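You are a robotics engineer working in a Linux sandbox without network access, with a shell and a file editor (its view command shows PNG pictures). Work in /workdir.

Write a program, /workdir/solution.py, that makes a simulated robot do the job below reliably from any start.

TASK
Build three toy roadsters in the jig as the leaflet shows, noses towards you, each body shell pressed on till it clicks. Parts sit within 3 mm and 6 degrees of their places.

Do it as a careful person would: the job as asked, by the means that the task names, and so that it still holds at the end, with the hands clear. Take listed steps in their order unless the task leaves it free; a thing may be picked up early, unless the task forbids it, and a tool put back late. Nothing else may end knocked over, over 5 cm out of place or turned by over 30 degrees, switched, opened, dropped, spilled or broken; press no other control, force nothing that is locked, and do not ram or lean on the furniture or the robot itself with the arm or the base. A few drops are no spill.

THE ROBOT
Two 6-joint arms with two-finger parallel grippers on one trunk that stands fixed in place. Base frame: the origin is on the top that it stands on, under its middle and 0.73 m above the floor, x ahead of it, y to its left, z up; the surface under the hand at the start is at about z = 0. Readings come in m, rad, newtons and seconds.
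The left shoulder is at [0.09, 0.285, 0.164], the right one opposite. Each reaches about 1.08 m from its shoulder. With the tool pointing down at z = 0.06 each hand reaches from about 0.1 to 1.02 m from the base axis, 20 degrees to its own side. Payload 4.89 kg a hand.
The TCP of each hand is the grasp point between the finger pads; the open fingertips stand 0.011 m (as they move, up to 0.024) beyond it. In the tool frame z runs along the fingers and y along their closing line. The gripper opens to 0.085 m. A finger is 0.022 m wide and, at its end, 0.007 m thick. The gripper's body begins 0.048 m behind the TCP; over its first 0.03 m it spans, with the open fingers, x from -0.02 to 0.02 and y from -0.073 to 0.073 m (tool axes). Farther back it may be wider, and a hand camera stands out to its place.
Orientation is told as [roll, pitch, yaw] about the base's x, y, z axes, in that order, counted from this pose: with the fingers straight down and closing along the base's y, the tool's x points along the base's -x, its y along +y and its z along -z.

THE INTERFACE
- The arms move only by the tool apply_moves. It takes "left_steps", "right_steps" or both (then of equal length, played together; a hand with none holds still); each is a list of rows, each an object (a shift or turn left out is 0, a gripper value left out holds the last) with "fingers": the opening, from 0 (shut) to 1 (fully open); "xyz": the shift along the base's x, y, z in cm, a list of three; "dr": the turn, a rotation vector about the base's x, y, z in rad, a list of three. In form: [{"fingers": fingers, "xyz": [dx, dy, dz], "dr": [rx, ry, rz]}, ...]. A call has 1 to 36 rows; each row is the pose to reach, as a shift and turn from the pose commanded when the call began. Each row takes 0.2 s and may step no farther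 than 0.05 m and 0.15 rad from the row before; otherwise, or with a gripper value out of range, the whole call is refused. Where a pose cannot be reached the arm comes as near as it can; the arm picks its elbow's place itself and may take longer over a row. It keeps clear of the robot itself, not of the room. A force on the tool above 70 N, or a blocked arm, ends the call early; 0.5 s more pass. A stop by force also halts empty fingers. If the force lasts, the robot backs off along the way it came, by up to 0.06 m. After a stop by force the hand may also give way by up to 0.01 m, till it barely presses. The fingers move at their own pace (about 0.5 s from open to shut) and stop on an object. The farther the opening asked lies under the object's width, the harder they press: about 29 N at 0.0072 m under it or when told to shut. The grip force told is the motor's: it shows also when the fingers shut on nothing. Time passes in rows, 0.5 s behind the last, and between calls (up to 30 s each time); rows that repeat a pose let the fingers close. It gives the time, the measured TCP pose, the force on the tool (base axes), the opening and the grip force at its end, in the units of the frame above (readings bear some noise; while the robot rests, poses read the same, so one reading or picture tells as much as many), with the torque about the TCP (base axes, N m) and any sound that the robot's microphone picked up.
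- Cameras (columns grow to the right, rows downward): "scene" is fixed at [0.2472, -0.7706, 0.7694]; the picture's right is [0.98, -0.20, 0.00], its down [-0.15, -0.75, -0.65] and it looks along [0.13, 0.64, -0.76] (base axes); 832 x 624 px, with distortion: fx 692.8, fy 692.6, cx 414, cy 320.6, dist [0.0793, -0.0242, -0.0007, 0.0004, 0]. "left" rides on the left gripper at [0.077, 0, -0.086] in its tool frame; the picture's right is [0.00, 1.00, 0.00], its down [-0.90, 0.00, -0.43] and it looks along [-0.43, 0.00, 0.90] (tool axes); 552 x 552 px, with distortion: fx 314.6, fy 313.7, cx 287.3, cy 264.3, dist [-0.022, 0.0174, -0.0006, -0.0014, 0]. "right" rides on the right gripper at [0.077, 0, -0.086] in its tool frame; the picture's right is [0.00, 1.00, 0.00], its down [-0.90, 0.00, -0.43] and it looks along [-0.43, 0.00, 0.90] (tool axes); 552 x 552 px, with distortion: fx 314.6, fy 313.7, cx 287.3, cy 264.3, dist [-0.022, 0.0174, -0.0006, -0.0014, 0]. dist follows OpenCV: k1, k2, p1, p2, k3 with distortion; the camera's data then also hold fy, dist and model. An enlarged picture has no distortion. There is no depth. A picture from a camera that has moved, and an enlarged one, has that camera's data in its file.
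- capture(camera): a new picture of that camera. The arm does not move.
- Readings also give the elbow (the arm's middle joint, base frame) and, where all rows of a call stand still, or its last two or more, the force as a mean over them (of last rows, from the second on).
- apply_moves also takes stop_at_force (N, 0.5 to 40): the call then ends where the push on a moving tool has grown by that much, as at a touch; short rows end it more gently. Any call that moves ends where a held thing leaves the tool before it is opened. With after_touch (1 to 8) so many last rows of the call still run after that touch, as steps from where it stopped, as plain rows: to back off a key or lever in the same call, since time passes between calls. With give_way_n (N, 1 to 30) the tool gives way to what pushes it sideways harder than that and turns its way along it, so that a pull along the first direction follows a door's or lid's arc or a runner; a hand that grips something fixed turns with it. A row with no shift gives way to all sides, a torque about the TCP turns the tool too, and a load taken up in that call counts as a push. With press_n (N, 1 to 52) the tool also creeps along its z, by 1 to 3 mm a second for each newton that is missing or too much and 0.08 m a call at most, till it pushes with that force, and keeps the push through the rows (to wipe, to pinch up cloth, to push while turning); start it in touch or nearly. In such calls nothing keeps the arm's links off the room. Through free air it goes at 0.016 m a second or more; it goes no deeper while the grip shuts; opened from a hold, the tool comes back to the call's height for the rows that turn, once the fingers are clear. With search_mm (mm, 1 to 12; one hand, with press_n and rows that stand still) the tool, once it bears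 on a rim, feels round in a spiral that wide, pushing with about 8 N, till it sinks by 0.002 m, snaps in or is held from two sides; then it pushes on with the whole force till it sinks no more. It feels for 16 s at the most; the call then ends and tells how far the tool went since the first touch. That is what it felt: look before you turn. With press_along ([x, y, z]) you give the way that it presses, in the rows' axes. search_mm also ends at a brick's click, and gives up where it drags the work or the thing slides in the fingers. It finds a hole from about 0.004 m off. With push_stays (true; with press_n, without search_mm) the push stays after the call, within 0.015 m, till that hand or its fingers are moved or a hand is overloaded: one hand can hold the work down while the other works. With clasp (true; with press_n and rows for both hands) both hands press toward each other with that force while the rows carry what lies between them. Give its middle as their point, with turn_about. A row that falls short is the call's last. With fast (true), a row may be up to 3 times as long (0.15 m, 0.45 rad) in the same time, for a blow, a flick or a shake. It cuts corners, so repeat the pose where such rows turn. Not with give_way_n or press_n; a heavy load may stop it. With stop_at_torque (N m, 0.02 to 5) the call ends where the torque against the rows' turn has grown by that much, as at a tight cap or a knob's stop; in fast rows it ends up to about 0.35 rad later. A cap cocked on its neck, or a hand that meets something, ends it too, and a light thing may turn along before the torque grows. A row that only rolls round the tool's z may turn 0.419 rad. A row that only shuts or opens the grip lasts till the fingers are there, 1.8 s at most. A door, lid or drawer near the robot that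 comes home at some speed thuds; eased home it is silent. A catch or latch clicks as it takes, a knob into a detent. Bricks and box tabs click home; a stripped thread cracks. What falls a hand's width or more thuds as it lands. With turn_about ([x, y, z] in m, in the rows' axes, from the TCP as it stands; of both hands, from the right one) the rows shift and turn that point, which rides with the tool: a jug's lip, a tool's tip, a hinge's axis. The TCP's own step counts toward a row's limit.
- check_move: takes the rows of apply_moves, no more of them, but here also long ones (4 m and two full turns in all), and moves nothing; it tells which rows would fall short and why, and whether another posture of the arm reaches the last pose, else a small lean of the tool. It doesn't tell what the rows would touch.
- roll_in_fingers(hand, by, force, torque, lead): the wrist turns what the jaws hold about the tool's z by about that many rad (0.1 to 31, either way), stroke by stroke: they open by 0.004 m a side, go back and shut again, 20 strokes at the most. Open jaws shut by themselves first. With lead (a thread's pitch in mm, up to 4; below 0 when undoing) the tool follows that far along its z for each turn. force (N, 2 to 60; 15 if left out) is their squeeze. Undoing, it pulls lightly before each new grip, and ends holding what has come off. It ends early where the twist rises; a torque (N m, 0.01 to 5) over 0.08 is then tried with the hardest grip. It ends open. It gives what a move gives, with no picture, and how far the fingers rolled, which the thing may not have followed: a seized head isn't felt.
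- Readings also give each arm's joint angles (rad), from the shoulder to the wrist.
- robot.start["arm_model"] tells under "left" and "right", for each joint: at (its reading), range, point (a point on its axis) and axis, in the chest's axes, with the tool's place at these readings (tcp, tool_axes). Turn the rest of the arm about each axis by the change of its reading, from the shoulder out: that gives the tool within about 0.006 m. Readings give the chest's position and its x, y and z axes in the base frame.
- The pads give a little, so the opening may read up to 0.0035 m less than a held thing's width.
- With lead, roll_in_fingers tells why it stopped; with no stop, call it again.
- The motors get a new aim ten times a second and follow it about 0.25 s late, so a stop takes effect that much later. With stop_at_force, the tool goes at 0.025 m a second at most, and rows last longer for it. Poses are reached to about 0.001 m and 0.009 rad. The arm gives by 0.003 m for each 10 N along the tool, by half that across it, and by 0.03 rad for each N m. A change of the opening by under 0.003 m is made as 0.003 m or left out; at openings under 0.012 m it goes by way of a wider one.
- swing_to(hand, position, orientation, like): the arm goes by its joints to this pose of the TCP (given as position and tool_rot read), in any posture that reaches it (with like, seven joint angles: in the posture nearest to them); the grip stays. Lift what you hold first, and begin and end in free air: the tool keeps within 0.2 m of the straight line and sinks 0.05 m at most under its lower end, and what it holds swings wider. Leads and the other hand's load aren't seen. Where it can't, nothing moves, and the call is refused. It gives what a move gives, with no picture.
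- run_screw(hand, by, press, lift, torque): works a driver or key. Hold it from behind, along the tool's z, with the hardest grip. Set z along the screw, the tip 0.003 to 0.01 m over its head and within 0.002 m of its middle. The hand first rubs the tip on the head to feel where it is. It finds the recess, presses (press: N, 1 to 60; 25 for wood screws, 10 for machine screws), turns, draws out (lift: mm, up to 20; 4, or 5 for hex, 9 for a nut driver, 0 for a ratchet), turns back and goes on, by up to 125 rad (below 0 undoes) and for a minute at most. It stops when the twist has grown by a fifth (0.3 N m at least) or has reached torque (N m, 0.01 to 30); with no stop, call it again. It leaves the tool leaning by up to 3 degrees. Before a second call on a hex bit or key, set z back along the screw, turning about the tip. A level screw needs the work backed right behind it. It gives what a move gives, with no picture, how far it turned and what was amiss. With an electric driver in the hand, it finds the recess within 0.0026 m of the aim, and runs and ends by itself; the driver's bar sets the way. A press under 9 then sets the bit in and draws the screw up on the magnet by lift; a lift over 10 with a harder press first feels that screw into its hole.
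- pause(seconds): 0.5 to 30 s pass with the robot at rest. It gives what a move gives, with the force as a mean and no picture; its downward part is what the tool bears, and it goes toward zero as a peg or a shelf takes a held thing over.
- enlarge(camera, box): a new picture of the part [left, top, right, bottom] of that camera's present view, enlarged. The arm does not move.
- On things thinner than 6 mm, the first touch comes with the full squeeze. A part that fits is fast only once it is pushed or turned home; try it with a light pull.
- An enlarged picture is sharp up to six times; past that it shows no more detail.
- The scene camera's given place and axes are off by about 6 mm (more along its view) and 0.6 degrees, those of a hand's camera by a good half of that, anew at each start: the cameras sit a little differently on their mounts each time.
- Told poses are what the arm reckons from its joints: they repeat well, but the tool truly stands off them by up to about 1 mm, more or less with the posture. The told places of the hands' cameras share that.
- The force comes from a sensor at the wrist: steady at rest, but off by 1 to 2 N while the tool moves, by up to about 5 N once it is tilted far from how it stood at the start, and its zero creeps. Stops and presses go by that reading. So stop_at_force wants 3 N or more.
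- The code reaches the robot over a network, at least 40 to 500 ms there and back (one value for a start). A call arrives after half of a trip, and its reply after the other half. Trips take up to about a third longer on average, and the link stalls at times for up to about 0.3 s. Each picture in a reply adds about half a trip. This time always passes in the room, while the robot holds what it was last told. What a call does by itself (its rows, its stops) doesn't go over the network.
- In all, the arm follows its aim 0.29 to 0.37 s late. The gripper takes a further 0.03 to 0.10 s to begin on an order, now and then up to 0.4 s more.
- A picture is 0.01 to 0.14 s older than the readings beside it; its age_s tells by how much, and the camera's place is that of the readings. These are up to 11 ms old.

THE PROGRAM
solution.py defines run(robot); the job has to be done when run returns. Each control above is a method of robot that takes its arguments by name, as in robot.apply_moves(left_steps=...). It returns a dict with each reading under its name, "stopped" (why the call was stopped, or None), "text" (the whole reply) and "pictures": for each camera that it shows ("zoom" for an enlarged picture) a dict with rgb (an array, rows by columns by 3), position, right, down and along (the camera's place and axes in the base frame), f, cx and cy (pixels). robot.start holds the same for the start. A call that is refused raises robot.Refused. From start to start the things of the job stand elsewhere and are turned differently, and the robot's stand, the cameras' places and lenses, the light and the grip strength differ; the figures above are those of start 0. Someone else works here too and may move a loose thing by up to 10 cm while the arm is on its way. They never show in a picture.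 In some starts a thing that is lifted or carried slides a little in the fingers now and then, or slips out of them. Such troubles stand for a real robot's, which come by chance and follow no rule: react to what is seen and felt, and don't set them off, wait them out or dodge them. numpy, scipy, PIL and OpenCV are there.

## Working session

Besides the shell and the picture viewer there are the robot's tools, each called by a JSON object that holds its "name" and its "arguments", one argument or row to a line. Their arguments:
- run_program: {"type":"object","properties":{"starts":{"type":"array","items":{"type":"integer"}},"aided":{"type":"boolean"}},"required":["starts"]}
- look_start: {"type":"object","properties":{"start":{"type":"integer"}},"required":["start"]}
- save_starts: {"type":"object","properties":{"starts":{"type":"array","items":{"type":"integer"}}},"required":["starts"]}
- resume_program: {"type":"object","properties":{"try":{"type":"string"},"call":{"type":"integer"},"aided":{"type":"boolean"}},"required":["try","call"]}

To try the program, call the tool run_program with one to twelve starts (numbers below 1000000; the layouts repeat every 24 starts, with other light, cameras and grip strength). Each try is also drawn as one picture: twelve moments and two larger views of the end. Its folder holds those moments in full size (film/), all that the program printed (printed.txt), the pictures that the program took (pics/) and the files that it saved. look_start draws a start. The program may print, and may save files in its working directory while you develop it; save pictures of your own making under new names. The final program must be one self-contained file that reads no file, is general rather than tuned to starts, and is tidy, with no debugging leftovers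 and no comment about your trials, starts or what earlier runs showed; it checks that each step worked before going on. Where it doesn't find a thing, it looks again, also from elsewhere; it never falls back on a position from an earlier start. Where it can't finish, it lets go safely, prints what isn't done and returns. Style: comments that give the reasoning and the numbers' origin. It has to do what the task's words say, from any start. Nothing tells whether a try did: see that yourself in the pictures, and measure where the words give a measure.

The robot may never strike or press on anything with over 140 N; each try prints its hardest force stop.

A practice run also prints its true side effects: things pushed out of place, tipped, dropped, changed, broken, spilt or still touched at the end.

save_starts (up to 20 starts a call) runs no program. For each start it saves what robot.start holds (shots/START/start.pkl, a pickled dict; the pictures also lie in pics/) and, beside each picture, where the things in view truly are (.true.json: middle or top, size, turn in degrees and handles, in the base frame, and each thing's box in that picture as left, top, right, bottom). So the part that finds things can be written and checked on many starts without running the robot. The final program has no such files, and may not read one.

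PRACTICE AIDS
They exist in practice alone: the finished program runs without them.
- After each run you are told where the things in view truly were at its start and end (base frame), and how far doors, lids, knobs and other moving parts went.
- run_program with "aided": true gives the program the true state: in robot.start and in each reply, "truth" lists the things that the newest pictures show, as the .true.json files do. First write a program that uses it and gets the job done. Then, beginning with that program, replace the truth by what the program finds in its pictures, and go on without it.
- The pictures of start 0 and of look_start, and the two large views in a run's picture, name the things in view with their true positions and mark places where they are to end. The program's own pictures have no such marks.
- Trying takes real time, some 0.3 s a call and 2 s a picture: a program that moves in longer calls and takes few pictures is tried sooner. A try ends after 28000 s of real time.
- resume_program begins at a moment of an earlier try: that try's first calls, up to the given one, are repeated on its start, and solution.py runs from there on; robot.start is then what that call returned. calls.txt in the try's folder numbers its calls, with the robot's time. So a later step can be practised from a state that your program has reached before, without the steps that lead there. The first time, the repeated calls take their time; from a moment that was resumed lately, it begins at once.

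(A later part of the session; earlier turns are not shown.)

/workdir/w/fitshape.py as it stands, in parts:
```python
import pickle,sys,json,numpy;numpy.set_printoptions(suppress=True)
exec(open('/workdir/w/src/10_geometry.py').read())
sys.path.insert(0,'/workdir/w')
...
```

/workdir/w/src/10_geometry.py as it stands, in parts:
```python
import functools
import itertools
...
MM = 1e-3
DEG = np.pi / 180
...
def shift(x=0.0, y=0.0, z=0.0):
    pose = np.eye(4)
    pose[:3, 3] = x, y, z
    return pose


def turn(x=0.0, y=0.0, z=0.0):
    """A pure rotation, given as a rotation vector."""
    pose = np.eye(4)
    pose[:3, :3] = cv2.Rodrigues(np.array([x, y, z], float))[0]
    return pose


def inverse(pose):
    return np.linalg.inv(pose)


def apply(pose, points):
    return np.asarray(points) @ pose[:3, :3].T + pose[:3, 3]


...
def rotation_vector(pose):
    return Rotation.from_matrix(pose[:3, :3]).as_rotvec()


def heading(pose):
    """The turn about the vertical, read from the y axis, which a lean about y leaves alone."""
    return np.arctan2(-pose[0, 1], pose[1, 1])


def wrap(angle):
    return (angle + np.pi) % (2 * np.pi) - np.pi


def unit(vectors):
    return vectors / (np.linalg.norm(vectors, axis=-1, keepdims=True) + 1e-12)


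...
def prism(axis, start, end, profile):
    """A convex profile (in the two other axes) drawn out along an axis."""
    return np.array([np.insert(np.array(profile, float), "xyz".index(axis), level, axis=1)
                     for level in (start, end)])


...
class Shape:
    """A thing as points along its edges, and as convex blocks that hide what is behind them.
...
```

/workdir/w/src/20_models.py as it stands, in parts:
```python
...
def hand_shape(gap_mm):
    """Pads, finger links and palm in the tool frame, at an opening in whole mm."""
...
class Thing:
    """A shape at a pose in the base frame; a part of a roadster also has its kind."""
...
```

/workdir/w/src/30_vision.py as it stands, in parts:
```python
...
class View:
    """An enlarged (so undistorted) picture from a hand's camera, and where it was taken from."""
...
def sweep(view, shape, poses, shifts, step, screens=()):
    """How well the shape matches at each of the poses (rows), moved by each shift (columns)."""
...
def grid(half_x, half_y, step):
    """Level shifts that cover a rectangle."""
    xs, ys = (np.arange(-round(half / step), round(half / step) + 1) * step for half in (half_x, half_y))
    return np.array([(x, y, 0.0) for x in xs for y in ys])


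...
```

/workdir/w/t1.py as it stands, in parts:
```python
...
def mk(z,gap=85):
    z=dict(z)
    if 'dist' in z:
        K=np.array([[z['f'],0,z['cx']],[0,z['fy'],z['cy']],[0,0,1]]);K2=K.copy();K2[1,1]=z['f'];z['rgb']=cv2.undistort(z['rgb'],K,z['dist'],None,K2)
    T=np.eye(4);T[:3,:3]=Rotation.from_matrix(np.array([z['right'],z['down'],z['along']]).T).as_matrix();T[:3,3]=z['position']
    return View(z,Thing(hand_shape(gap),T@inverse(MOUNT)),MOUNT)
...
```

View /workdir/w/a.png

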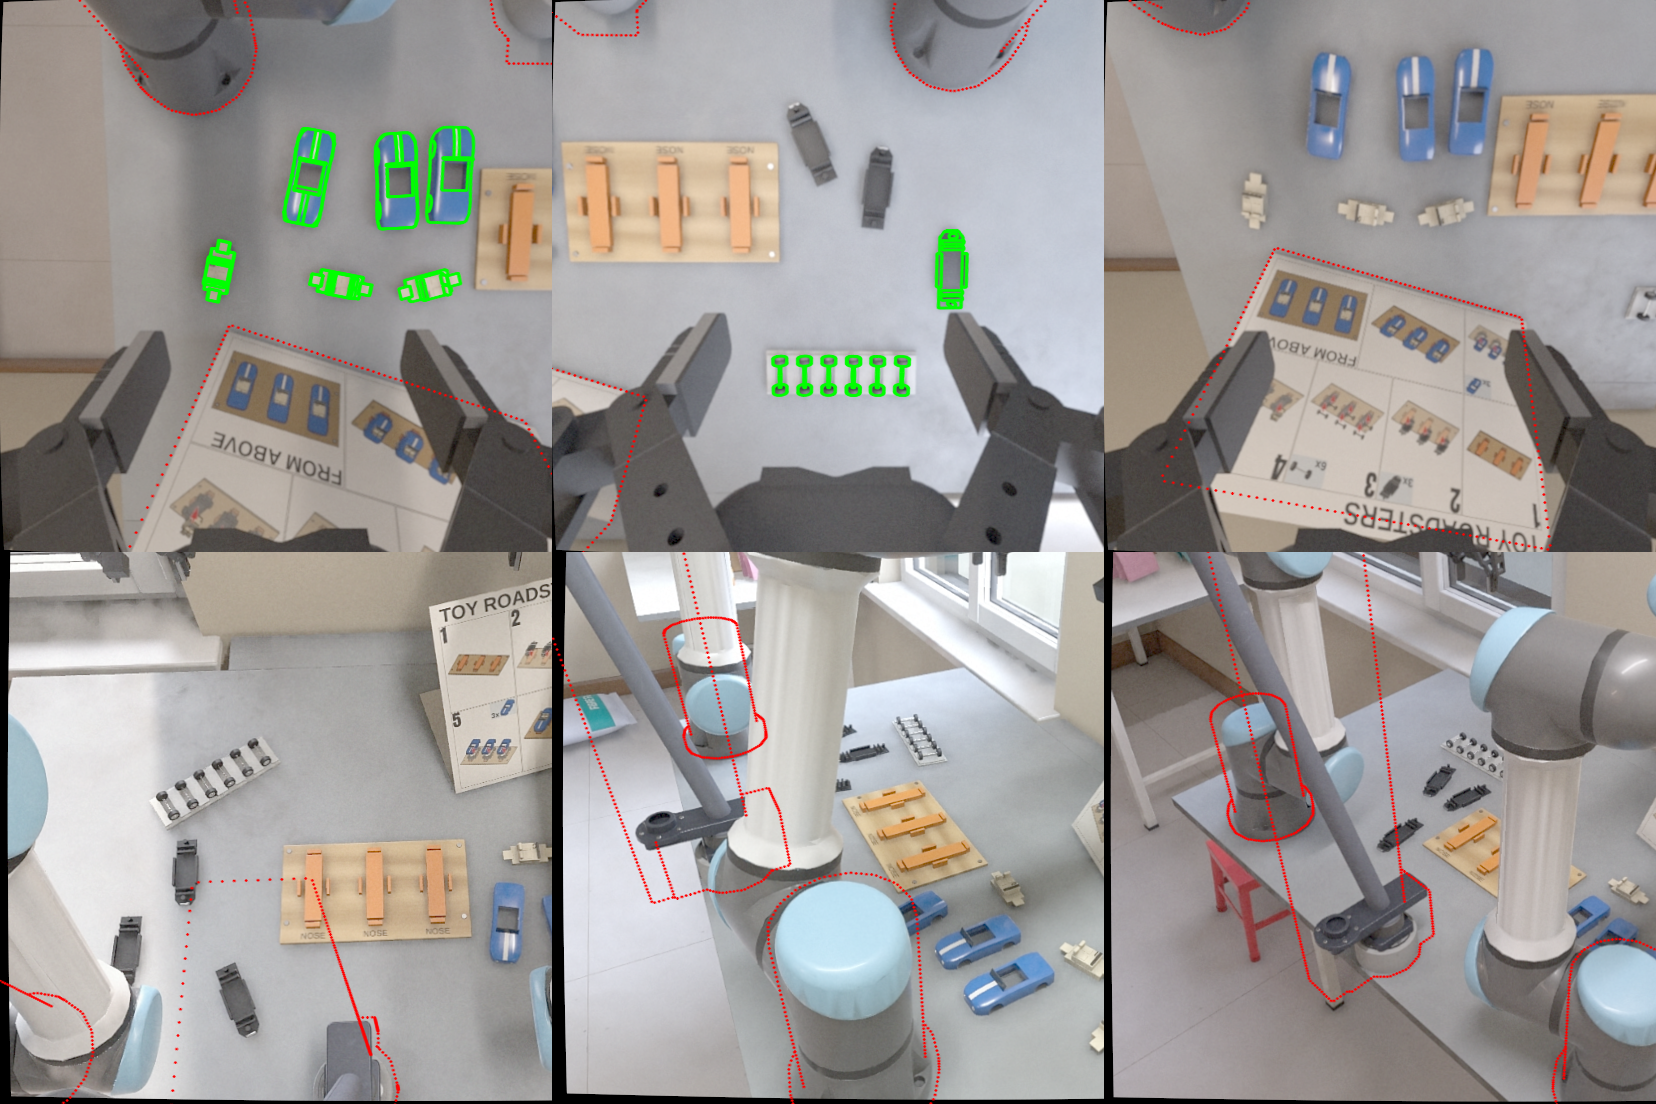

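```bash
cd /workdir; cat > w/t2.py <<'E'
exec(open('/workdir/w/t1.py').read().split("if __name__")[0])
import json
xs=np.arange(95,140,4); tot=np.zeros((len(xs),5))
for s in range(24):
    d=pickle.load(open(f'shots/{s}/start.pkl','rb'))
    t=[t for c in ('scene','right') for t in json.load(open(f'shots/{s}/pics/000_{c}.true.json'))['things'] if 'leaflet' in t['name']]
    if not t: continue
    t=t[0]; v=mk(d['pictures']['right']); p=shift(*t['centre'][:2])@turn(z=(t['yaw']+90)*DEG)@shift(-.0965)
    v2=mk(d['pictures']['scene'])
    for i,x in enumerate(xs):
        for j,z in enumerate((258,261,264,267,270)):
            S=Shape([prism("y", -210, 210, [(0, 0), (193, 0), (x, z)])], spacing=8)
            tot[i,j]+=sweep(v2,S,[p],grid(.015,.015,.003),.004).max()+sweep(v,S,[p],grid(.006,.006,.002),.003).max()
print(xs);print(tot)
E
python3 w/t2.py
cat > w/src/40_arm.py <<'E'


# ---------------------------------------------------------------- the arms

TOOL_DOWN = np.diag([-1.0, 1.0, -1.0, 1.0])
WIDE_OPEN = 0.085
# Link lengths from robot.start["arm_model"]: upper arm, forearm, the wrist's offset to the side and
# ahead, and wrist to TCP; then the last joint's range, less 0.1 rad.
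UPPER_ARM, FOREARM, WRIST_ASIDE, WRIST_AHEAD, TOOL_LENGTH = 0.425, 0.392, 0.134, 0.1, 0.242
ROLL_LIMIT = 2.95
# Balls (x, y, z, radius in the tool frame) round fingers, knuckles, palm, camera and wrist.
HAND_BALLS = np.array([(0, 0.03, 0, 0.02), (0, -0.03, 0, 0.02), (0, 0.047, -0.055, 0.026),
                       (0, -0.047, -0.055, 0.026), (0, 0, -0.11, 0.045), (0.08, 0, -0.098, 0.035),
                       (0, 0, -0.17, 0.05), (0, 0, -TOOL_LENGTH, 0.06)])
ROW_SHIFT, ROW_TURN, ROWS_PER_CALL = 0.045, 0.14, 36    # just inside the limits of apply_moves


def tool_pose(position, yaw=0.0, lean=0.0):
    """Fingers down, turned by yaw and leant about their closing line; lean > 0 lifts the camera."""
    return shift(*position) @ turn(z=yaw) @ turn(y=lean) @ TOOL_DOWN


def difference(pose, origin):
    """The shift and the rotation vector, in base axes, that lead from origin to pose."""
    return np.concatenate([pose[:3, 3] - origin[:3, 3], rotation_vector(pose @ inverse(origin))])


def displaced(pose, change):
    """The inverse of `difference`."""
    return shift(*pose[:3, 3] + change[:3]) @ turn(*change[3:]) @ shift(*-pose[:3, 3]) @ pose


class Arm:
    """One arm with its gripper and camera."""

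    def __init__(self, robot, name):
        self.robot, self.name = robot, name
        self.base = np.add(robot.start["chest position"], robot.start["arm_model"][name]["point"][0])
        self.side = np.sign(self.base[1])
        self.read(robot.start)
        self.aim = self.pose
        self.lens = robot.start["pictures"][name]
        # The told mount looks 25.5 degrees inwards; the true one is found by `calibrate`.
        self.told_mount = shift(0.077, 0, -0.086) @ turn(y=-25.5 * DEG) @ turn(z=90 * DEG)
        self.mount = self.told_mount
        # Folded beside the stand, with the shoulder turned away from the parts.
        self.rest = tool_pose((-0.05, 0.2 * self.side, 0.25), -1.5 * self.side)

    def read(self, reply):
        self.reply = reply
        self.pose = shift(*reply[self.name + "_position"])
        self.pose[:3, :3] = Rotation.from_euler("xyz", reply[self.name + "_tool_rot"]).as_matrix()
        self.pose = self.pose @ TOOL_DOWN
        self.gap = reply[self.name + "_finger_gap"]

    def posture(self, pose):
        """The arm at a tool pose, elbow up, or None if out of reach.

        Gives the hand's yaw as the joints wind it, the distance from shoulder to wrist, balls round
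        hand and wrist, and a ball round the shoulder.
        """
        down = pose[:3, 2]
        wrist = pose[:3, 3] - TOOL_LENGTH * down - self.base
        radius = np.hypot(*wrist[:2])
        if radius < WRIST_ASIDE + 0.02:
            return None
        swing = np.arctan2(wrist[1], wrist[0]) + self.side * np.arcsin(WRIST_ASIDE / radius)
        across = np.array([-np.sin(swing), np.cos(swing), 0.0])
        ahead = unit(np.cross(down, across))
        roll = np.arctan2(np.cross(ahead, pose[:3, 0]) @ down, -ahead @ pose[:3, 0])
        shoulder = -self.side * WRIST_ASIDE * across
        joint = wrist - WRIST_AHEAD * ahead
        stretch = np.linalg.norm(joint - shoulder)
        if abs(roll) > ROLL_LIMIT or stretch > UPPER_ARM + FOREARM - 0.008:
            return None
        balls = np.vstack([np.column_stack([apply(pose, HAND_BALLS[:, :3]), HAND_BALLS[:, 3]]),
                           (*self.base + joint, 0.06), (*self.base + joint - shoulder, 0.06)])
        yaw = swing + roll + wrap(heading(pose) - swing - roll)
        return Posture(yaw, stretch, balls, self.base + shoulder)

    def line(self, start, end, pace=ROW_SHIFT):
        """Rows along a straight line, turning the way round that the last joint allows."""
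        ends = [self.posture(pose) for pose in (start, end)]
        yaws = [heading(start), heading(start) + wrap(heading(end) - heading(start))]
        if all(ends):
            yaws = [posture.yaw for posture in ends]
        a, b = (np.concatenate([pose[:3, 3], [yaw], rotation_vector(turn(z=-yaw) @ pose @ TOOL_DOWN)])
                for pose, yaw in zip((start, end), yaws))
        rows = int(max(np.linalg.norm((b - a)[:3]) / pace, np.linalg.norm((b - a)[3:]) / ROW_TURN)) + 1
        return [shift(*x[:3]) @ turn(z=x[3]) @ turn(*x[4:]) @ TOOL_DOWN
                for x in np.linspace(a, b, rows + 1)[1:]]

    def way(self, *stops, pace=ROW_SHIFT):
        """Rows through the stops; each is held for a row, or the lagging arm would cut the corner."""
        rows, start = [], self.aim
        for stop in stops:
            if stop is stops[-1] or not np.allclose(stop, start, atol=1e-3):
                rows += self.line(start, stop, pace) + [stop]
                start = stop
        return rows

    def steps(self, poses, gap=None):
        changes = [difference(pose, self.aim) for pose in poses]
        fingers = {} if gap is None else {"fingers": float(min(gap / WIDE_OPEN, 1.0))}
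        return {self.name + "_steps": [{"xyz": (100 * change[:3]).tolist(), "dr": change[3:].tolist(),
                                        **fingers} for change in changes]}

    def reaches(self, poses):
        """Whether the robot itself finds that it can follow these rows."""
        picked = poses[::-1][::len(poses) // ROWS_PER_CALL + 1][::-1]
        try:
            return "fall short" not in self.robot.check_move(**self.steps(picked))["text"]
        except self.robot.Refused:
            return False

    def follow(self, poses, gap=None, **options):
        """Play the rows; gives why they were stopped, or None."""
        for first in range(0, len(poses), ROWS_PER_CALL):
            rows = poses[first:first + ROWS_PER_CALL]
            self.read(self.robot.apply_moves(**self.steps(rows, gap), **options))
            # Rows count from the commanded pose, which is not told. The arm settles within 0.5 mm
            # and 0.005 rad of it, so only a greater miss shows that the command itself has changed.
            miss = difference(self.pose, rows[-1])
            changed = np.abs(miss) > [0.8 * MM] * 3 + [0.01] * 3
            self.aim = displaced(rows[-1], np.where(changed, miss, 0.2 * miss))
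            if self.reply["stopped"]:
                break
        return self.reply["stopped"]

    def move(self, *stops, gap=None, pace=ROW_SHIFT):
        return self.follow(self.way(*stops, pace=pace), gap)

    def feel(self, goal, force):
        """Go slowly to the goal; gives whether a touch of that force ended the move."""
        return bool(self.follow(self.way(goal, pace=2 * MM), stop_at_force=force))

    def set_gap(self, gap):
        self.follow([self.aim] * 3, gap)

    def look(self, points=None, box=None):
        """A view that is enlarged to just hold the points, or of a box of the picture."""
        size = self.lens["rgb"].shape[0]
        if box is None:
            seen = apply(inverse(self.pose @ self.mount), points)
            pixels = self.lens["f"] * seen[:, :2] / np.maximum(seen[:, 2:], 0.02)
            pixels = np.clip(pixels + (self.lens["cx"], self.lens["cy"]), 0, size)
            # A sixth of the picture is the smallest box that still gains detail.
            side = int(np.clip(np.ptp(pixels, axis=0).max() + 20, size / 6, size))
            corner = np.clip((pixels.min(0) + pixels.max(0) - side) / 2, 0, size - side).astype(int)
            box = [*corner.tolist(), *(corner + side).tolist()]
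        picture = self.robot.enlarge(camera=self.name, box=box)["pictures"]["zoom"]
        # The camera's axes are told with more digits than the tool's angles.
        axes = np.column_stack([picture["right"], picture["down"], picture["along"]])
        tool = self.pose.copy()
        tool[:3, :3] = Rotation.from_matrix(axes @ self.told_mount[:3, :3].T).as_matrix()
        return View(picture, Thing(hand_shape(round(self.gap / MM)), tool), self.mount)
E
python3 - <<'E'
s=open('/workdir/w/src/40_arm.py').read()
s=s.replace("\n\n\ndef tool_pose",'\n\nPosture = collections.namedtuple("Posture", "yaw stretch balls shoulder")\n\n\ndef tool_pose',1).replace("hand and wrist, and a ball round the shoulder.","hand and wrist, and the shoulder's place.")
open('/workdir/w/src/40_arm.py','w').write(s)
s=open('/workdir/w/src/10_geometry.py').read().replace("import functools","import collections\nimport functools")
open('/workdir/w/src/10_geometry.py','w').write(s)
E
cat w/src/[1234]*.py > solution.py; cat >> solution.py <<'E'
def run(robot):
    import re
    L,R=Arm(robot,'left'),Arm(robot,'right')
    L.move(tool_pose((.3,.15,.3),-.7),L.rest); print(L.pose[:3,3],L.reply['left_joint angles'],L.posture(L.pose)[:2])
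    R.move(shift(z=.03)@R.aim,tool_pose((.3,-.1,.33)),tool_pose((.3,.1,.1))); 
    v=R.look(box=[0,0,552,552]); print(v.f,v.rgb.shape)
    def probe(A,c,ang,z,yaw,lean):
        d=np.array([np.cos(ang*DEG),np.sin(ang*DEG),0]); a=tool_pose(np.array([*c,z])+d*.27,yaw*DEG,lean*DEG); b=tool_pose(np.array([*c,z])+d*.05,yaw*DEG,lean*DEG)
        w=A.line(A.aim,a)
        t=robot.check_move(**A.steps([w[len(w)//2],a,b]))['text']
        m=re.search(r'\(row (\d): (.*?); short by ([\d.]+)',t)
        return '%d%s'%(50+1000*float(m.group(3)),'' if m.group(1)=='3' and 'body' in m.group(2) else '['+m.group(1)+m.group(2)[:28]+']') if m else 'ok'
    for c,ang in (((.06,.42),-45),((.06,.42),-90),((0,0),45),((0,0),0)):
        for z in (.026,.1):
            for lean in (0,20):
                print(c,ang,z,lean,[(yaw,probe(R,c,ang,z,yaw,lean)) for yaw in (-45,0,45,90,135,180)])
E
```

```text
[ 95  99 103 107 111 115 119 123 127 131 135 139]
[[11.804 11.957 12.085 11.969 11.962]
 [11.962 12.087 12.128 12.256 12.03 ]
 [12.459 12.697 12.599 12.218 12.482]
 [12.908 12.917 12.784 12.736 12.919]
 [13.097 13.286 13.42  13.138 12.992]
 [13.543 13.717 13.407 12.919 12.785]
 [14.048 13.591 13.241 13.001 12.69 ]
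 [13.814 13.544 13.153 13.031 13.223]
 [13.699 13.472 13.344 13.449 13.558]
 [13.718 13.464 13.524 13.828 14.12 ]
 [13.492 13.663 13.761 14.324 14.838]
 [13.698 14.231 14.438 15.236 15.86 ]]
```

{"name": "run_program", "arguments": {
  "starts": [16],
  "aided": true
}}

```text
start 16: the program ran to its end; ended at 39 s after 99 calls; force stops 0; side effects: none; picture: runs/007_start16/film.png
truly, at the start (base frame, m): roadster chassis middle [0.209, 0.152, 0.007], turned -74.0 degrees; wheel axle middle [0.391, 0.333, 0.013], turned -10.0 degrees; wheel axle middle [0.386, 0.302, 0.013], turned -10.0 degrees; seat tub middle [0.37, -0.241, 0.013], turned -3.0 degrees; roadster chassis middle [0.239, 0.22, 0.007], turned -89.0 degrees; wheel axle middle [0.381, 0.27, 0.013], turned -10.0 degrees; wheel axle middle [0.375, 0.239, 0.013], turned -10.0 degrees; seat tub middle [0.359, -0.339, 0.013], turned -5.0 degrees; roadster chassis middle [0.152, 0.324, 0.007], turned -90.0 degrees; wheel axle middle [0.37, 0.207, 0.013], turned -10.0 degrees; wheel axle middle [0.365, 0.176, 0.013], turned -10.0 degrees; seat tub middle [0.332, -0.48, 0.013], turned -64.0 degrees; body shell middle [0.27, -0.212, 0.015], turned -87.0 degrees; body shell middle [0.247, -0.296, 0.015], turned -89.0 degrees; body shell middle [0.189, -0.39, 0.015], turned -92.0 degrees; roadster leaflet middle [0.547, -0.337, 0.133], turned -94.0 degrees
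truly, at the end (base frame, m): roadster chassis middle [0.209, 0.152, 0.007], turned -74.0 degrees; wheel axle middle [0.391, 0.333, 0.013], turned -10.0 degrees; wheel axle middle [0.386, 0.302, 0.013], turned -10.0 degrees; seat tub middle [0.37, -0.241, 0.013], turned -3.0 degrees; roadster chassis middle [0.239, 0.22, 0.007], turned -89.0 degrees; wheel axle middle [0.381, 0.27, 0.013], turned -10.0 degrees; wheel axle middle [0.375, 0.239, 0.013], turned -10.0 degrees; seat tub middle [0.359, -0.339, 0.013], turned -5.0 degrees; roadster chassis middle [0.152, 0.324, 0.007], turned -90.0 degrees; wheel axle middle [0.37, 0.207, 0.013], turned -10.0 degrees; wheel axle middle [0.365, 0.176, 0.013], turned -10.0 degrees; seat tub middle [0.332, -0.48, 0.013], turned -64.0 degrees; body shell middle [0.27, -0.212, 0.015], turned -87.0 degrees; body shell middle [0.247, -0.296, 0.015], turned -89.0 degrees; body shell middle [0.189, -0.39, 0.015], turned -92.0 degrees; axle rack middle [0.378, 0.255, 0.004], turned -100.0 degrees
'156')]
(0.06, 0.42) -45 0.1 0 [(-45, '163[3the arm would meet the other]'), (0, '131[3the arm would meet the other]'), (45, '154[3the arm would meet the other]'), (90, '132[3the arm would meet the other]'), (135, '127[3the arm would meet the other]'), (180, '126[3the arm would meet the other]')]
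(0.06, 0.42) -45 0.1 20 [(-45, '117[3the arm would meet the other]'), (0, '109[3the arm would meet the other]'), (45, '153[3the arm would meet the other]'), (90, '152[3the arm would meet the other]'), (135, '160[3the arm would meet the other]'), (180, '157[3the arm would meet the other]')]
(0.06, 0.42) -90 0.026 0 [(-45, '248[3the arm would meet the other]'), (0, '247[3the arm would meet the other]'), (45, '247[3the arm would meet the other]'), (90, '247[3the arm would meet the other]'), (135, '247[3the arm would meet the other]'), (180, '247[3the arm would meet the other]')]
(0.06, 0.42) -90 0.026 20 [(-45, '141[3the arm would meet the other]'), (0, '170'), (45, '174'), (90, '58[2the arm would meet the other]'), (135, '93[2the arm would meet the other]'), (180, '115[2the arm would meet the other]')]
(0.06, 0.42) -90 0.1 0 [(-45, '244[3the arm would meet the other]'), (0, '244[3the arm would meet the other]'), (45, '244[3the arm would meet the other]'), (90, '244[3the arm would meet the other]'), (135, '244[3the arm would meet the other]'), (180, '244[3the arm would meet the other]')]
(0.06, 0.42) -90 0.1 20 [(-45, '126[3the arm would meet the other]'), (0, '159[3the arm would meet the other]'), (45, '161[3the arm would meet the other]'), (90, '55[2the arm would meet the other]'), (135, '88[2the arm would meet the other]'), (180, '106[2the arm would meet the other]')]
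(0, 0) 45 0.026 0 [(-45, '110'), (0, '88'), (45, '110'), (90, '90'), (135, '110'), (180, '88')]
(0, 0) 45 0.026 20 [(-45, '110'), (0, '87'), (45, '66'), (90, '88'), (135, '185[3the arm would meet the other]'), (180, '192')]
(0, 0) 45 0.1 0 [(-45, '86'), (0, '61'), (45, '97'), (90, '64'), (135, '86'), (180, '61')]
(0, 0) 45 0.1 20 [(-45, '86'), (0, '62'), (45, 'ok'), (90, '64'), (135, '174[3the arm would meet the other]'), (180, '154')]
(0, 0) 0 0.026 0 [(-45, '89'), (0, '108'), (45, '89'), (90, '111'), (135, '89'), (180, '69')]
(0, 0) 0 0.026 20 [(-45, '89'), (0, '64'), (45, '89'), (90, '111'), (135, '100'), (180, '113')]
(0, 0) 0 0.1 0 [(-45, '62'), (0, '90'), (45, '62'), (90, '83'), (135, '62'), (180, 'ok')]
(0, 0) 0 0.1 20 [(-45, '64'), (0, 'ok'), (45, '62'), (90, '84'), (135, '69'), (180, '90')]
```

```bash
cd /workdir; ls; ls w w/src runs; wc -l w/src/*; cat w/src/10_geometry.py w/src/20_models.py
```

```text
pics
runs
shots
solution.py
start0
w
runs:
003_start7
004_start7
005_start7
006_start9
007_start16

w:
a.png
b.png
fitshape.py
lib0.py
m0.png
m1.png
m2.png
m3.png
mont.py
ortho.py
src
t1.py
t2.py

w/src:
10_geometry.py
20_models.py
30_vision.py
40_arm.py
  153 w/src/10_geometry.py
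  152 w/src/20_models.py
  190 w/src/30_vision.py
  158 w/src/40_arm.py
  653 total
import collections
import functools
import itertools

import cv2
import numpy as np
from scipy.optimize import least_squares
from scipy.spatial import ConvexHull
from scipy.spatial.transform import Rotation

MM = 1e-3
DEG = np.pi / 180


# ---------------------------------------------------------------- poses (4 x 4 matrices)

def shift(x=0.0, y=0.0, z=0.0):
    pose = np.eye(4)
    pose[:3, 3] = x, y, z
    return pose


def turn(x=0.0, y=0.0, z=0.0):
    """A pure rotation, given as a rotation vector."""
    pose = np.eye(4)
    pose[:3, :3] = cv2.Rodrigues(np.array([x, y, z], float))[0]
    return pose


def inverse(pose):
    return np.linalg.inv(pose)


def apply(pose, points):
    return np.asarray(points) @ pose[:3, :3].T + pose[:3, 3]


def nudge(x):
    """The pose that shifts by x[:3] and turns by x[3:]."""
    return shift(*x[:3]) @ turn(*x[3:])


def rotation_vector(pose):
    return Rotation.from_matrix(pose[:3, :3]).as_rotvec()


def heading(pose):
    """The turn about the vertical, read from the y axis, which a lean about y leaves alone."""
    return np.arctan2(-pose[0, 1], pose[1, 1])


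def wrap(angle):
    return (angle + np.pi) % (2 * np.pi) - np.pi


def unit(vectors):
    return vectors / (np.linalg.norm(vectors, axis=-1, keepdims=True) + 1e-12)


# ---------------------------------------------------------------- shapes

def box(x0, x1, y0, y1, z0, z1):
    return prism("z", z0, z1, [(x0, y0), (x1, y0), (x1, y1), (x0, y1)])


def prism(axis, start, end, profile):
    """A convex profile (in the two other axes) drawn out along an axis."""
    return np.array([np.insert(np.array(profile, float), "xyz".index(axis), level, axis=1)
                     for level in (start, end)])


def circle(a, b, radius, corners=16):
    angles = np.arange(corners) * 2 * np.pi / corners
    return np.stack([a + radius * np.cos(angles), b + radius * np.sin(angles)], axis=1)


def mirrored(axes, *items):
    """The items together with their mirror images along each of the named axes."""
    items = [np.array(item, float) for item in items]
    for axis in axes:
        items += [item * np.where(np.arange(3) == "xyz".index(axis), -1, 1) for item in items]
    return items


class Shape:
    """A thing as points along its edges, and as convex blocks that hide what is behind them.

    It is built from lofts (stacks of rings with equally many corners, mm) and from lines on its
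    surface (corners in mm, and the way the surface faces there).
    """

    def __init__(self, lofts, lines=(), spacing=1.5, skin=0.15):
        edges, self.blocks = [], []
        for rings in lofts:
            edges.append(self._edges_of(rings))
            for pair in zip(rings, rings[1:]):
                planes = ConvexHull(np.concatenate(pair)).equations
                planes = planes[np.unique(planes.round(2), axis=0, return_index=True)[1]]
                # Blocks are a skin smaller than the thing, so they do not hide their own edges.
                self.blocks.append((planes[:, :3], (planes[:, 3] + skin) * MM))
        for corners, facing in lines:
            edges.append([(a, b, facing, (0, 0, 0)) for a, b in zip(corners, corners[1:])])
        self.edges = np.concatenate(edges)
        a, b = self.edges[:, 0], self.edges[:, 1]
        lengths = np.linalg.norm(b - a, axis=1)
        counts = np.ceil(lengths / spacing).astype(int)
        self.edge_of = index = np.repeat(np.arange(len(a)), counts)
        self.share = np.concatenate([(np.arange(n) + 0.5) / n for n in counts if n])[:, None]
        self.points = (a[index] + self.share * (b - a)[index]) * MM
        self.tangents = unit(b - a)[index]
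        self.weights = lengths[index] / counts[index] / spacing
        self.faces = self.edges[index, 2:]
        self.corners = np.concatenate([rings.reshape(-1, 3) for rings in lofts]) * MM
        self.middle = (self.corners.min(0) + self.corners.max(0)) / 2
        self.radius = np.linalg.norm(self.corners - self.middle, axis=1).max()

    @staticmethod
    def _edges_of(rings):
        """Each edge of a loft as its two ends and the normals of the two faces that meet there."""
        following = np.roll(rings, -1, axis=1)
        centres = rings.mean(1)
        sides = unit(np.cross(following[1:] - rings[:-1], rings[1:] - following[:-1]))
        sides *= np.sign(np.sum(sides * (rings[:-1] - centres[:-1, None])))
        caps = unit(np.cross(rings, following).sum(1)[[0, -1]])
        caps *= np.sign(np.sum(caps * (centres[[0, -1]] - centres[[1, -2]]), axis=1))[:, None]
        caps = np.broadcast_to(caps[:, None], (2,) + rings.shape[1:])
        bands = np.concatenate([caps[:1], sides, caps[1:]])
        around = np.stack([rings, following, bands[:-1], bands[1:]], axis=2)
        along = np.stack([rings[:-1], rings[1:], sides, np.roll(sides, 1, axis=1)], axis=2)
        return np.concatenate([around.reshape(-1, 4, 3), along.reshape(-1, 4, 3)])

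    def hides(self, eye, points):
        """For each point, whether a block lies between it and the eye (in the shape's frame)."""
        hidden = np.zeros(len(points), bool)
        for normals, offsets in self.blocks:
            height = points @ normals.T + offsets
            rise = normals @ eye + offsets - height + 1e-12
            crossing = -height / rise
            enters = np.where(rise < 0, crossing, 0.0).max(1)
            leaves = np.where(rise > 0, crossing, 1.0).min(1)
            hidden |= np.maximum(enters, 0.0) < np.minimum(leaves, 1.0)
        return hidden

    def outline(self, eye, at_most=5000):
        """The indices of the points that the eye sees on a contour or on a surface line."""
        front = np.einsum("nfk,nk->nf", self.faces, eye - self.points) > 0
        index = np.flatnonzero(front[:, 0] != front[:, 1])
        index = index[::len(index) // at_most + 1]
        return index[~self.hides(eye, self.points[index])]

    def distance(self, points):
        """A lower bound of each point's distance from the shape; below zero inside it."""
        return np.min([(points @ normals.T + offsets).max(1) for normals, offsets in self.blocks], 0)


# ---------------------------------------------------------------- the things of the job
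# Sizes are in mm, measured on the things. Each frame has x from nose to tail, z up, and its origin
# under the middle (for the axle: in the middle of its rod, which lies along y).

NEST_PITCH = 88     # from one nest of the jig to the next
BOARD_TOP = 6       # the jig's board
NEST_TOP = 14       # the pedestal that a chassis lies on
FLOOR = 2.8         # the chassis's floor, on which axles and tub lie
AXLE_X = 33         # the axle slots, either side of the middle
WHEEL_RADIUS = 9
ROD_RADIUS = 1.2
RACK_FLOOR = 4      # the bottom of the grooves in the axle rack


def jig_shape():
    def stop(inner, outer):
        lead_in = np.sign(inner)
        return [(inner, BOARD_TOP), (outer, BOARD_TOP), (outer, 15.8), (inner + lead_in, 15.8),
                (inner, 14.5)]

    nest = [box(-49.9, 49.9, -11.8, 11.8, BOARD_TOP, NEST_TOP),
            prism("y", -10, 10, stop(51.6, 57.5)), prism("y", -10, 10, stop(-53.6, -59.5)),
            *mirrored("y", prism("x", -12, 12, stop(18.5, 23)))]
    screws = [prism("z", BOARD_TOP, 7, circle(x, 126.2, 3.8, 12)) for x in (-50.3, 59.9)]
    return Shape([box(-79.3, 69.4, -134.3, 134.3, 0, BOARD_TOP), *mirrored("y", *screws),
                  *[block + [0, k * NEST_PITCH, 0] for k in (-1, 0, 1) for block in nest]],
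                 spacing=2.5)


def chassis_shape():
    plate = [(50.9, -14.7), (50.9, 14.7), (-43.2, 14.7), (-50.9, 8.8), (-50.9, -8.8), (-43.2, -14.7)]
    rib = [(1.8, FLOOR), (6, FLOOR), (6, 9.8), (5.2, 10.8), (3.4, 10.8), (1.8, 8.8)]
    ribs = [prism("y", -12.9, 12.9, [(AXLE_X + side * x, z) for x, z in rib]) for side in (-1, 1)]
    post = prism("z", FLOOR, 13.6, circle(44.5, 0, 3.4, 12))
    sill = box(-21.9, 21.9, 14.8, 18, 0, 9.7)
    bumper = box(-52.3, -50.4, -6.6, 6.6, FLOOR, 4.8)
    return Shape([prism("z", 0, FLOOR, plate), *mirrored("x", *ribs, post), *mirrored("y", sill),
                  bumper])


def axle_shape():
    wheel = prism("y", 16.2, 22.7, circle(0, 0, 8.85, 20))
    return Shape([*mirrored("y", wheel), prism("y", -16.2, 16.2, circle(0, 0, ROD_RADIUS, 8))])


def tub_shape():
    tab = box(24.6, 38.6, -7, 7, 8, 9.6)
    backrest = box(12.4, 16.3, 1.4, 12.1, 17.6, 25.5)
    dashboard = box(-13.5, -9.8, -12.8, 12.8, 17.6, 19.8)
    return Shape([box(-26.5, 26.5, -14, 14, 0, 7.9), box(-14, 16.5, -13.5, 13.5, 7.9, 17.6),
                  *mirrored("x", tab), *mirrored("y", backrest), dashboard])


def shell_shape():
    stations = np.array([  # x, half width, height
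        (-56.9, 15.1, 13.8), (-53, 18.9, 15.7), (-45, 22.1, 17.9), (-33, 22.7, 19.6),
        (-18, 21.8, 20.5), (0, 21.4, 20.5), (18, 21.9, 20.9), (33, 22.6, 21.5), (46, 22.4, 20.6),
        (55, 20.2, 18.5), (56.4, 17.4, 16)])
    half = [(1.01, 0), (1, 0.44), (0.97, 0.73), (0.91, 0.93), (0.45, 0.995)]
    section = half + [(0, 1)] + [(-y, z) for y, z in reversed(half)]
    body = np.array([[(x, w * y, h * z) for y, z in section] for x, w, h in stations])
    screen = prism("y", -15.8, 15.8, [(-19.9, 20.1), (-18.4, 20.1), (-15.2, 28.3), (-16.7, 28.3)])
    stripe = [(x, 3.05, np.interp(x, stations[:, 0], stations[:, 2]) + 0.1)
              for x in (-56.9, -53, -45, -33, -21)]
    cockpit = [(-15, 15, 20), (18.6, 15, 20.5), (18.6, 0, 21)]
    arch = [(x, 22.7, z) for x, z in circle(AXLE_X, 2.1, 10.5)[:9]]
    lines = [(line, (0, 0, 1)) for line in mirrored("y", stripe, cockpit)]
    lines += [(line, (0, np.sign(line[0, 1]), 0)) for line in mirrored("xy", arch)]
    return Shape([body, screen], lines, skin=0.5)


def leaflet_shape():
    """An A3 card that leans back on a prop; the origin is the middle of its front edge."""
    return Shape([prism("y", -210, 210, [(0, 0), (193, 0), (137, 264)])], spacing=8)


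def stand_shape():
    """The foot and the post that stand between the two arms, with a little to spare."""
    return Shape([prism("z", 0, 60, circle(0, 0, 60, 12)), box(-90, 75, -35, 35, 0, 100),
                  box(-120, 30, -30, 30, 0, 700)], spacing=50)


def pedestal_shape():
    """The column that an arm turns on."""
    return Shape([prism("z", 0, 25, circle(0, 0, 78)), prism("z", 0, 230, circle(0, 0, 64))],
                 spacing=50)


def tip_reach(gap):
    """How far the fingertips stand beyond the TCP; measured by touching the table at these gaps."""
    return np.interp(gap / MM, (0, 28, 36, 46, 60, 70, 85), (24.3, 23.8, 23.3, 21.8, 19, 16.2, 11.2)) * MM


@functools.cache
def hand_shape(gap_mm):
    """Pads, finger links and palm in the tool frame, at an opening in whole mm."""
    y, tip = gap_mm / 2, tip_reach(gap_mm * MM) / MM
    pad = box(-11, 11, y, y + 7.5, tip - 38, tip)
    bracket = prism("x", -9, 9, [(y + 7, tip - 12), (y + 12, tip - 18), (y + 16, tip - 38),
                                 (y + 7, tip - 38)])
    links = prism("x", -20, 20, [(y + 2, tip - 38), (y + 18, tip - 38), (y + 34, tip - 58),
                                 (max(y + 30, 66), -80), (2, -80), (2, -52)])
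    return Shape(mirrored("y", pad, bracket, links), spacing=4, skin=-0.8)


class Thing:
    """A shape at a pose in the base frame; a part of a roadster also has its kind."""

    def __init__(self, shape, pose, kind=None):
        self.shape, self.pose, self.kind = shape, pose, kind

    @property
    def middle(self):
        return apply(self.pose, self.shape.middle)

    @property
    def corners(self):
        return apply(self.pose, self.shape.corners)

    def at(self, pose):
        return Thing(self.shape, pose, self.kind)

    def distance(self, points):
        return self.shape.distance(apply(inverse(self.pose), points))

    def hides(self, eye, points):
        back = inverse(self.pose)
        return self.shape.hides(apply(back, eye), apply(back, points))


class Kind:
    """A kind of part, and how it is gripped (across y) and put in. Lengths are given in mm."""

    def __init__(self, name, shape, width, tips, entry):
        self.name, self.shape = name, shape
        self.width = width * MM     # between the gripped faces
        self.tips = tips * MM       # the height on the part that the fingertips reach down to
        self.entry = entry * MM     # from this far above its seat, it still touches nothing

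    def at(self, pose):
        return Thing(self.shape, pose, self)


JIG, LEAFLET = jig_shape(), leaflet_shape()
# The tips stay over 1 mm clear of what stands beside the part: the jig's side stops (chassis), the
# ridges of the rack (axle), the chassis's sills (tub).
CHASSIS = Kind("chassis", chassis_shape(), width=36, tips=3.2, entry=5)
AXLE = Kind("axle", axle_shape(), width=45.5, tips=-4.5, entry=11)
TUB = Kind("seat tub", tub_shape(), width=27, tips=9, entry=11)
SHELL = Kind("body shell", shell_shape(), width=43, tips=4, entry=29)
```

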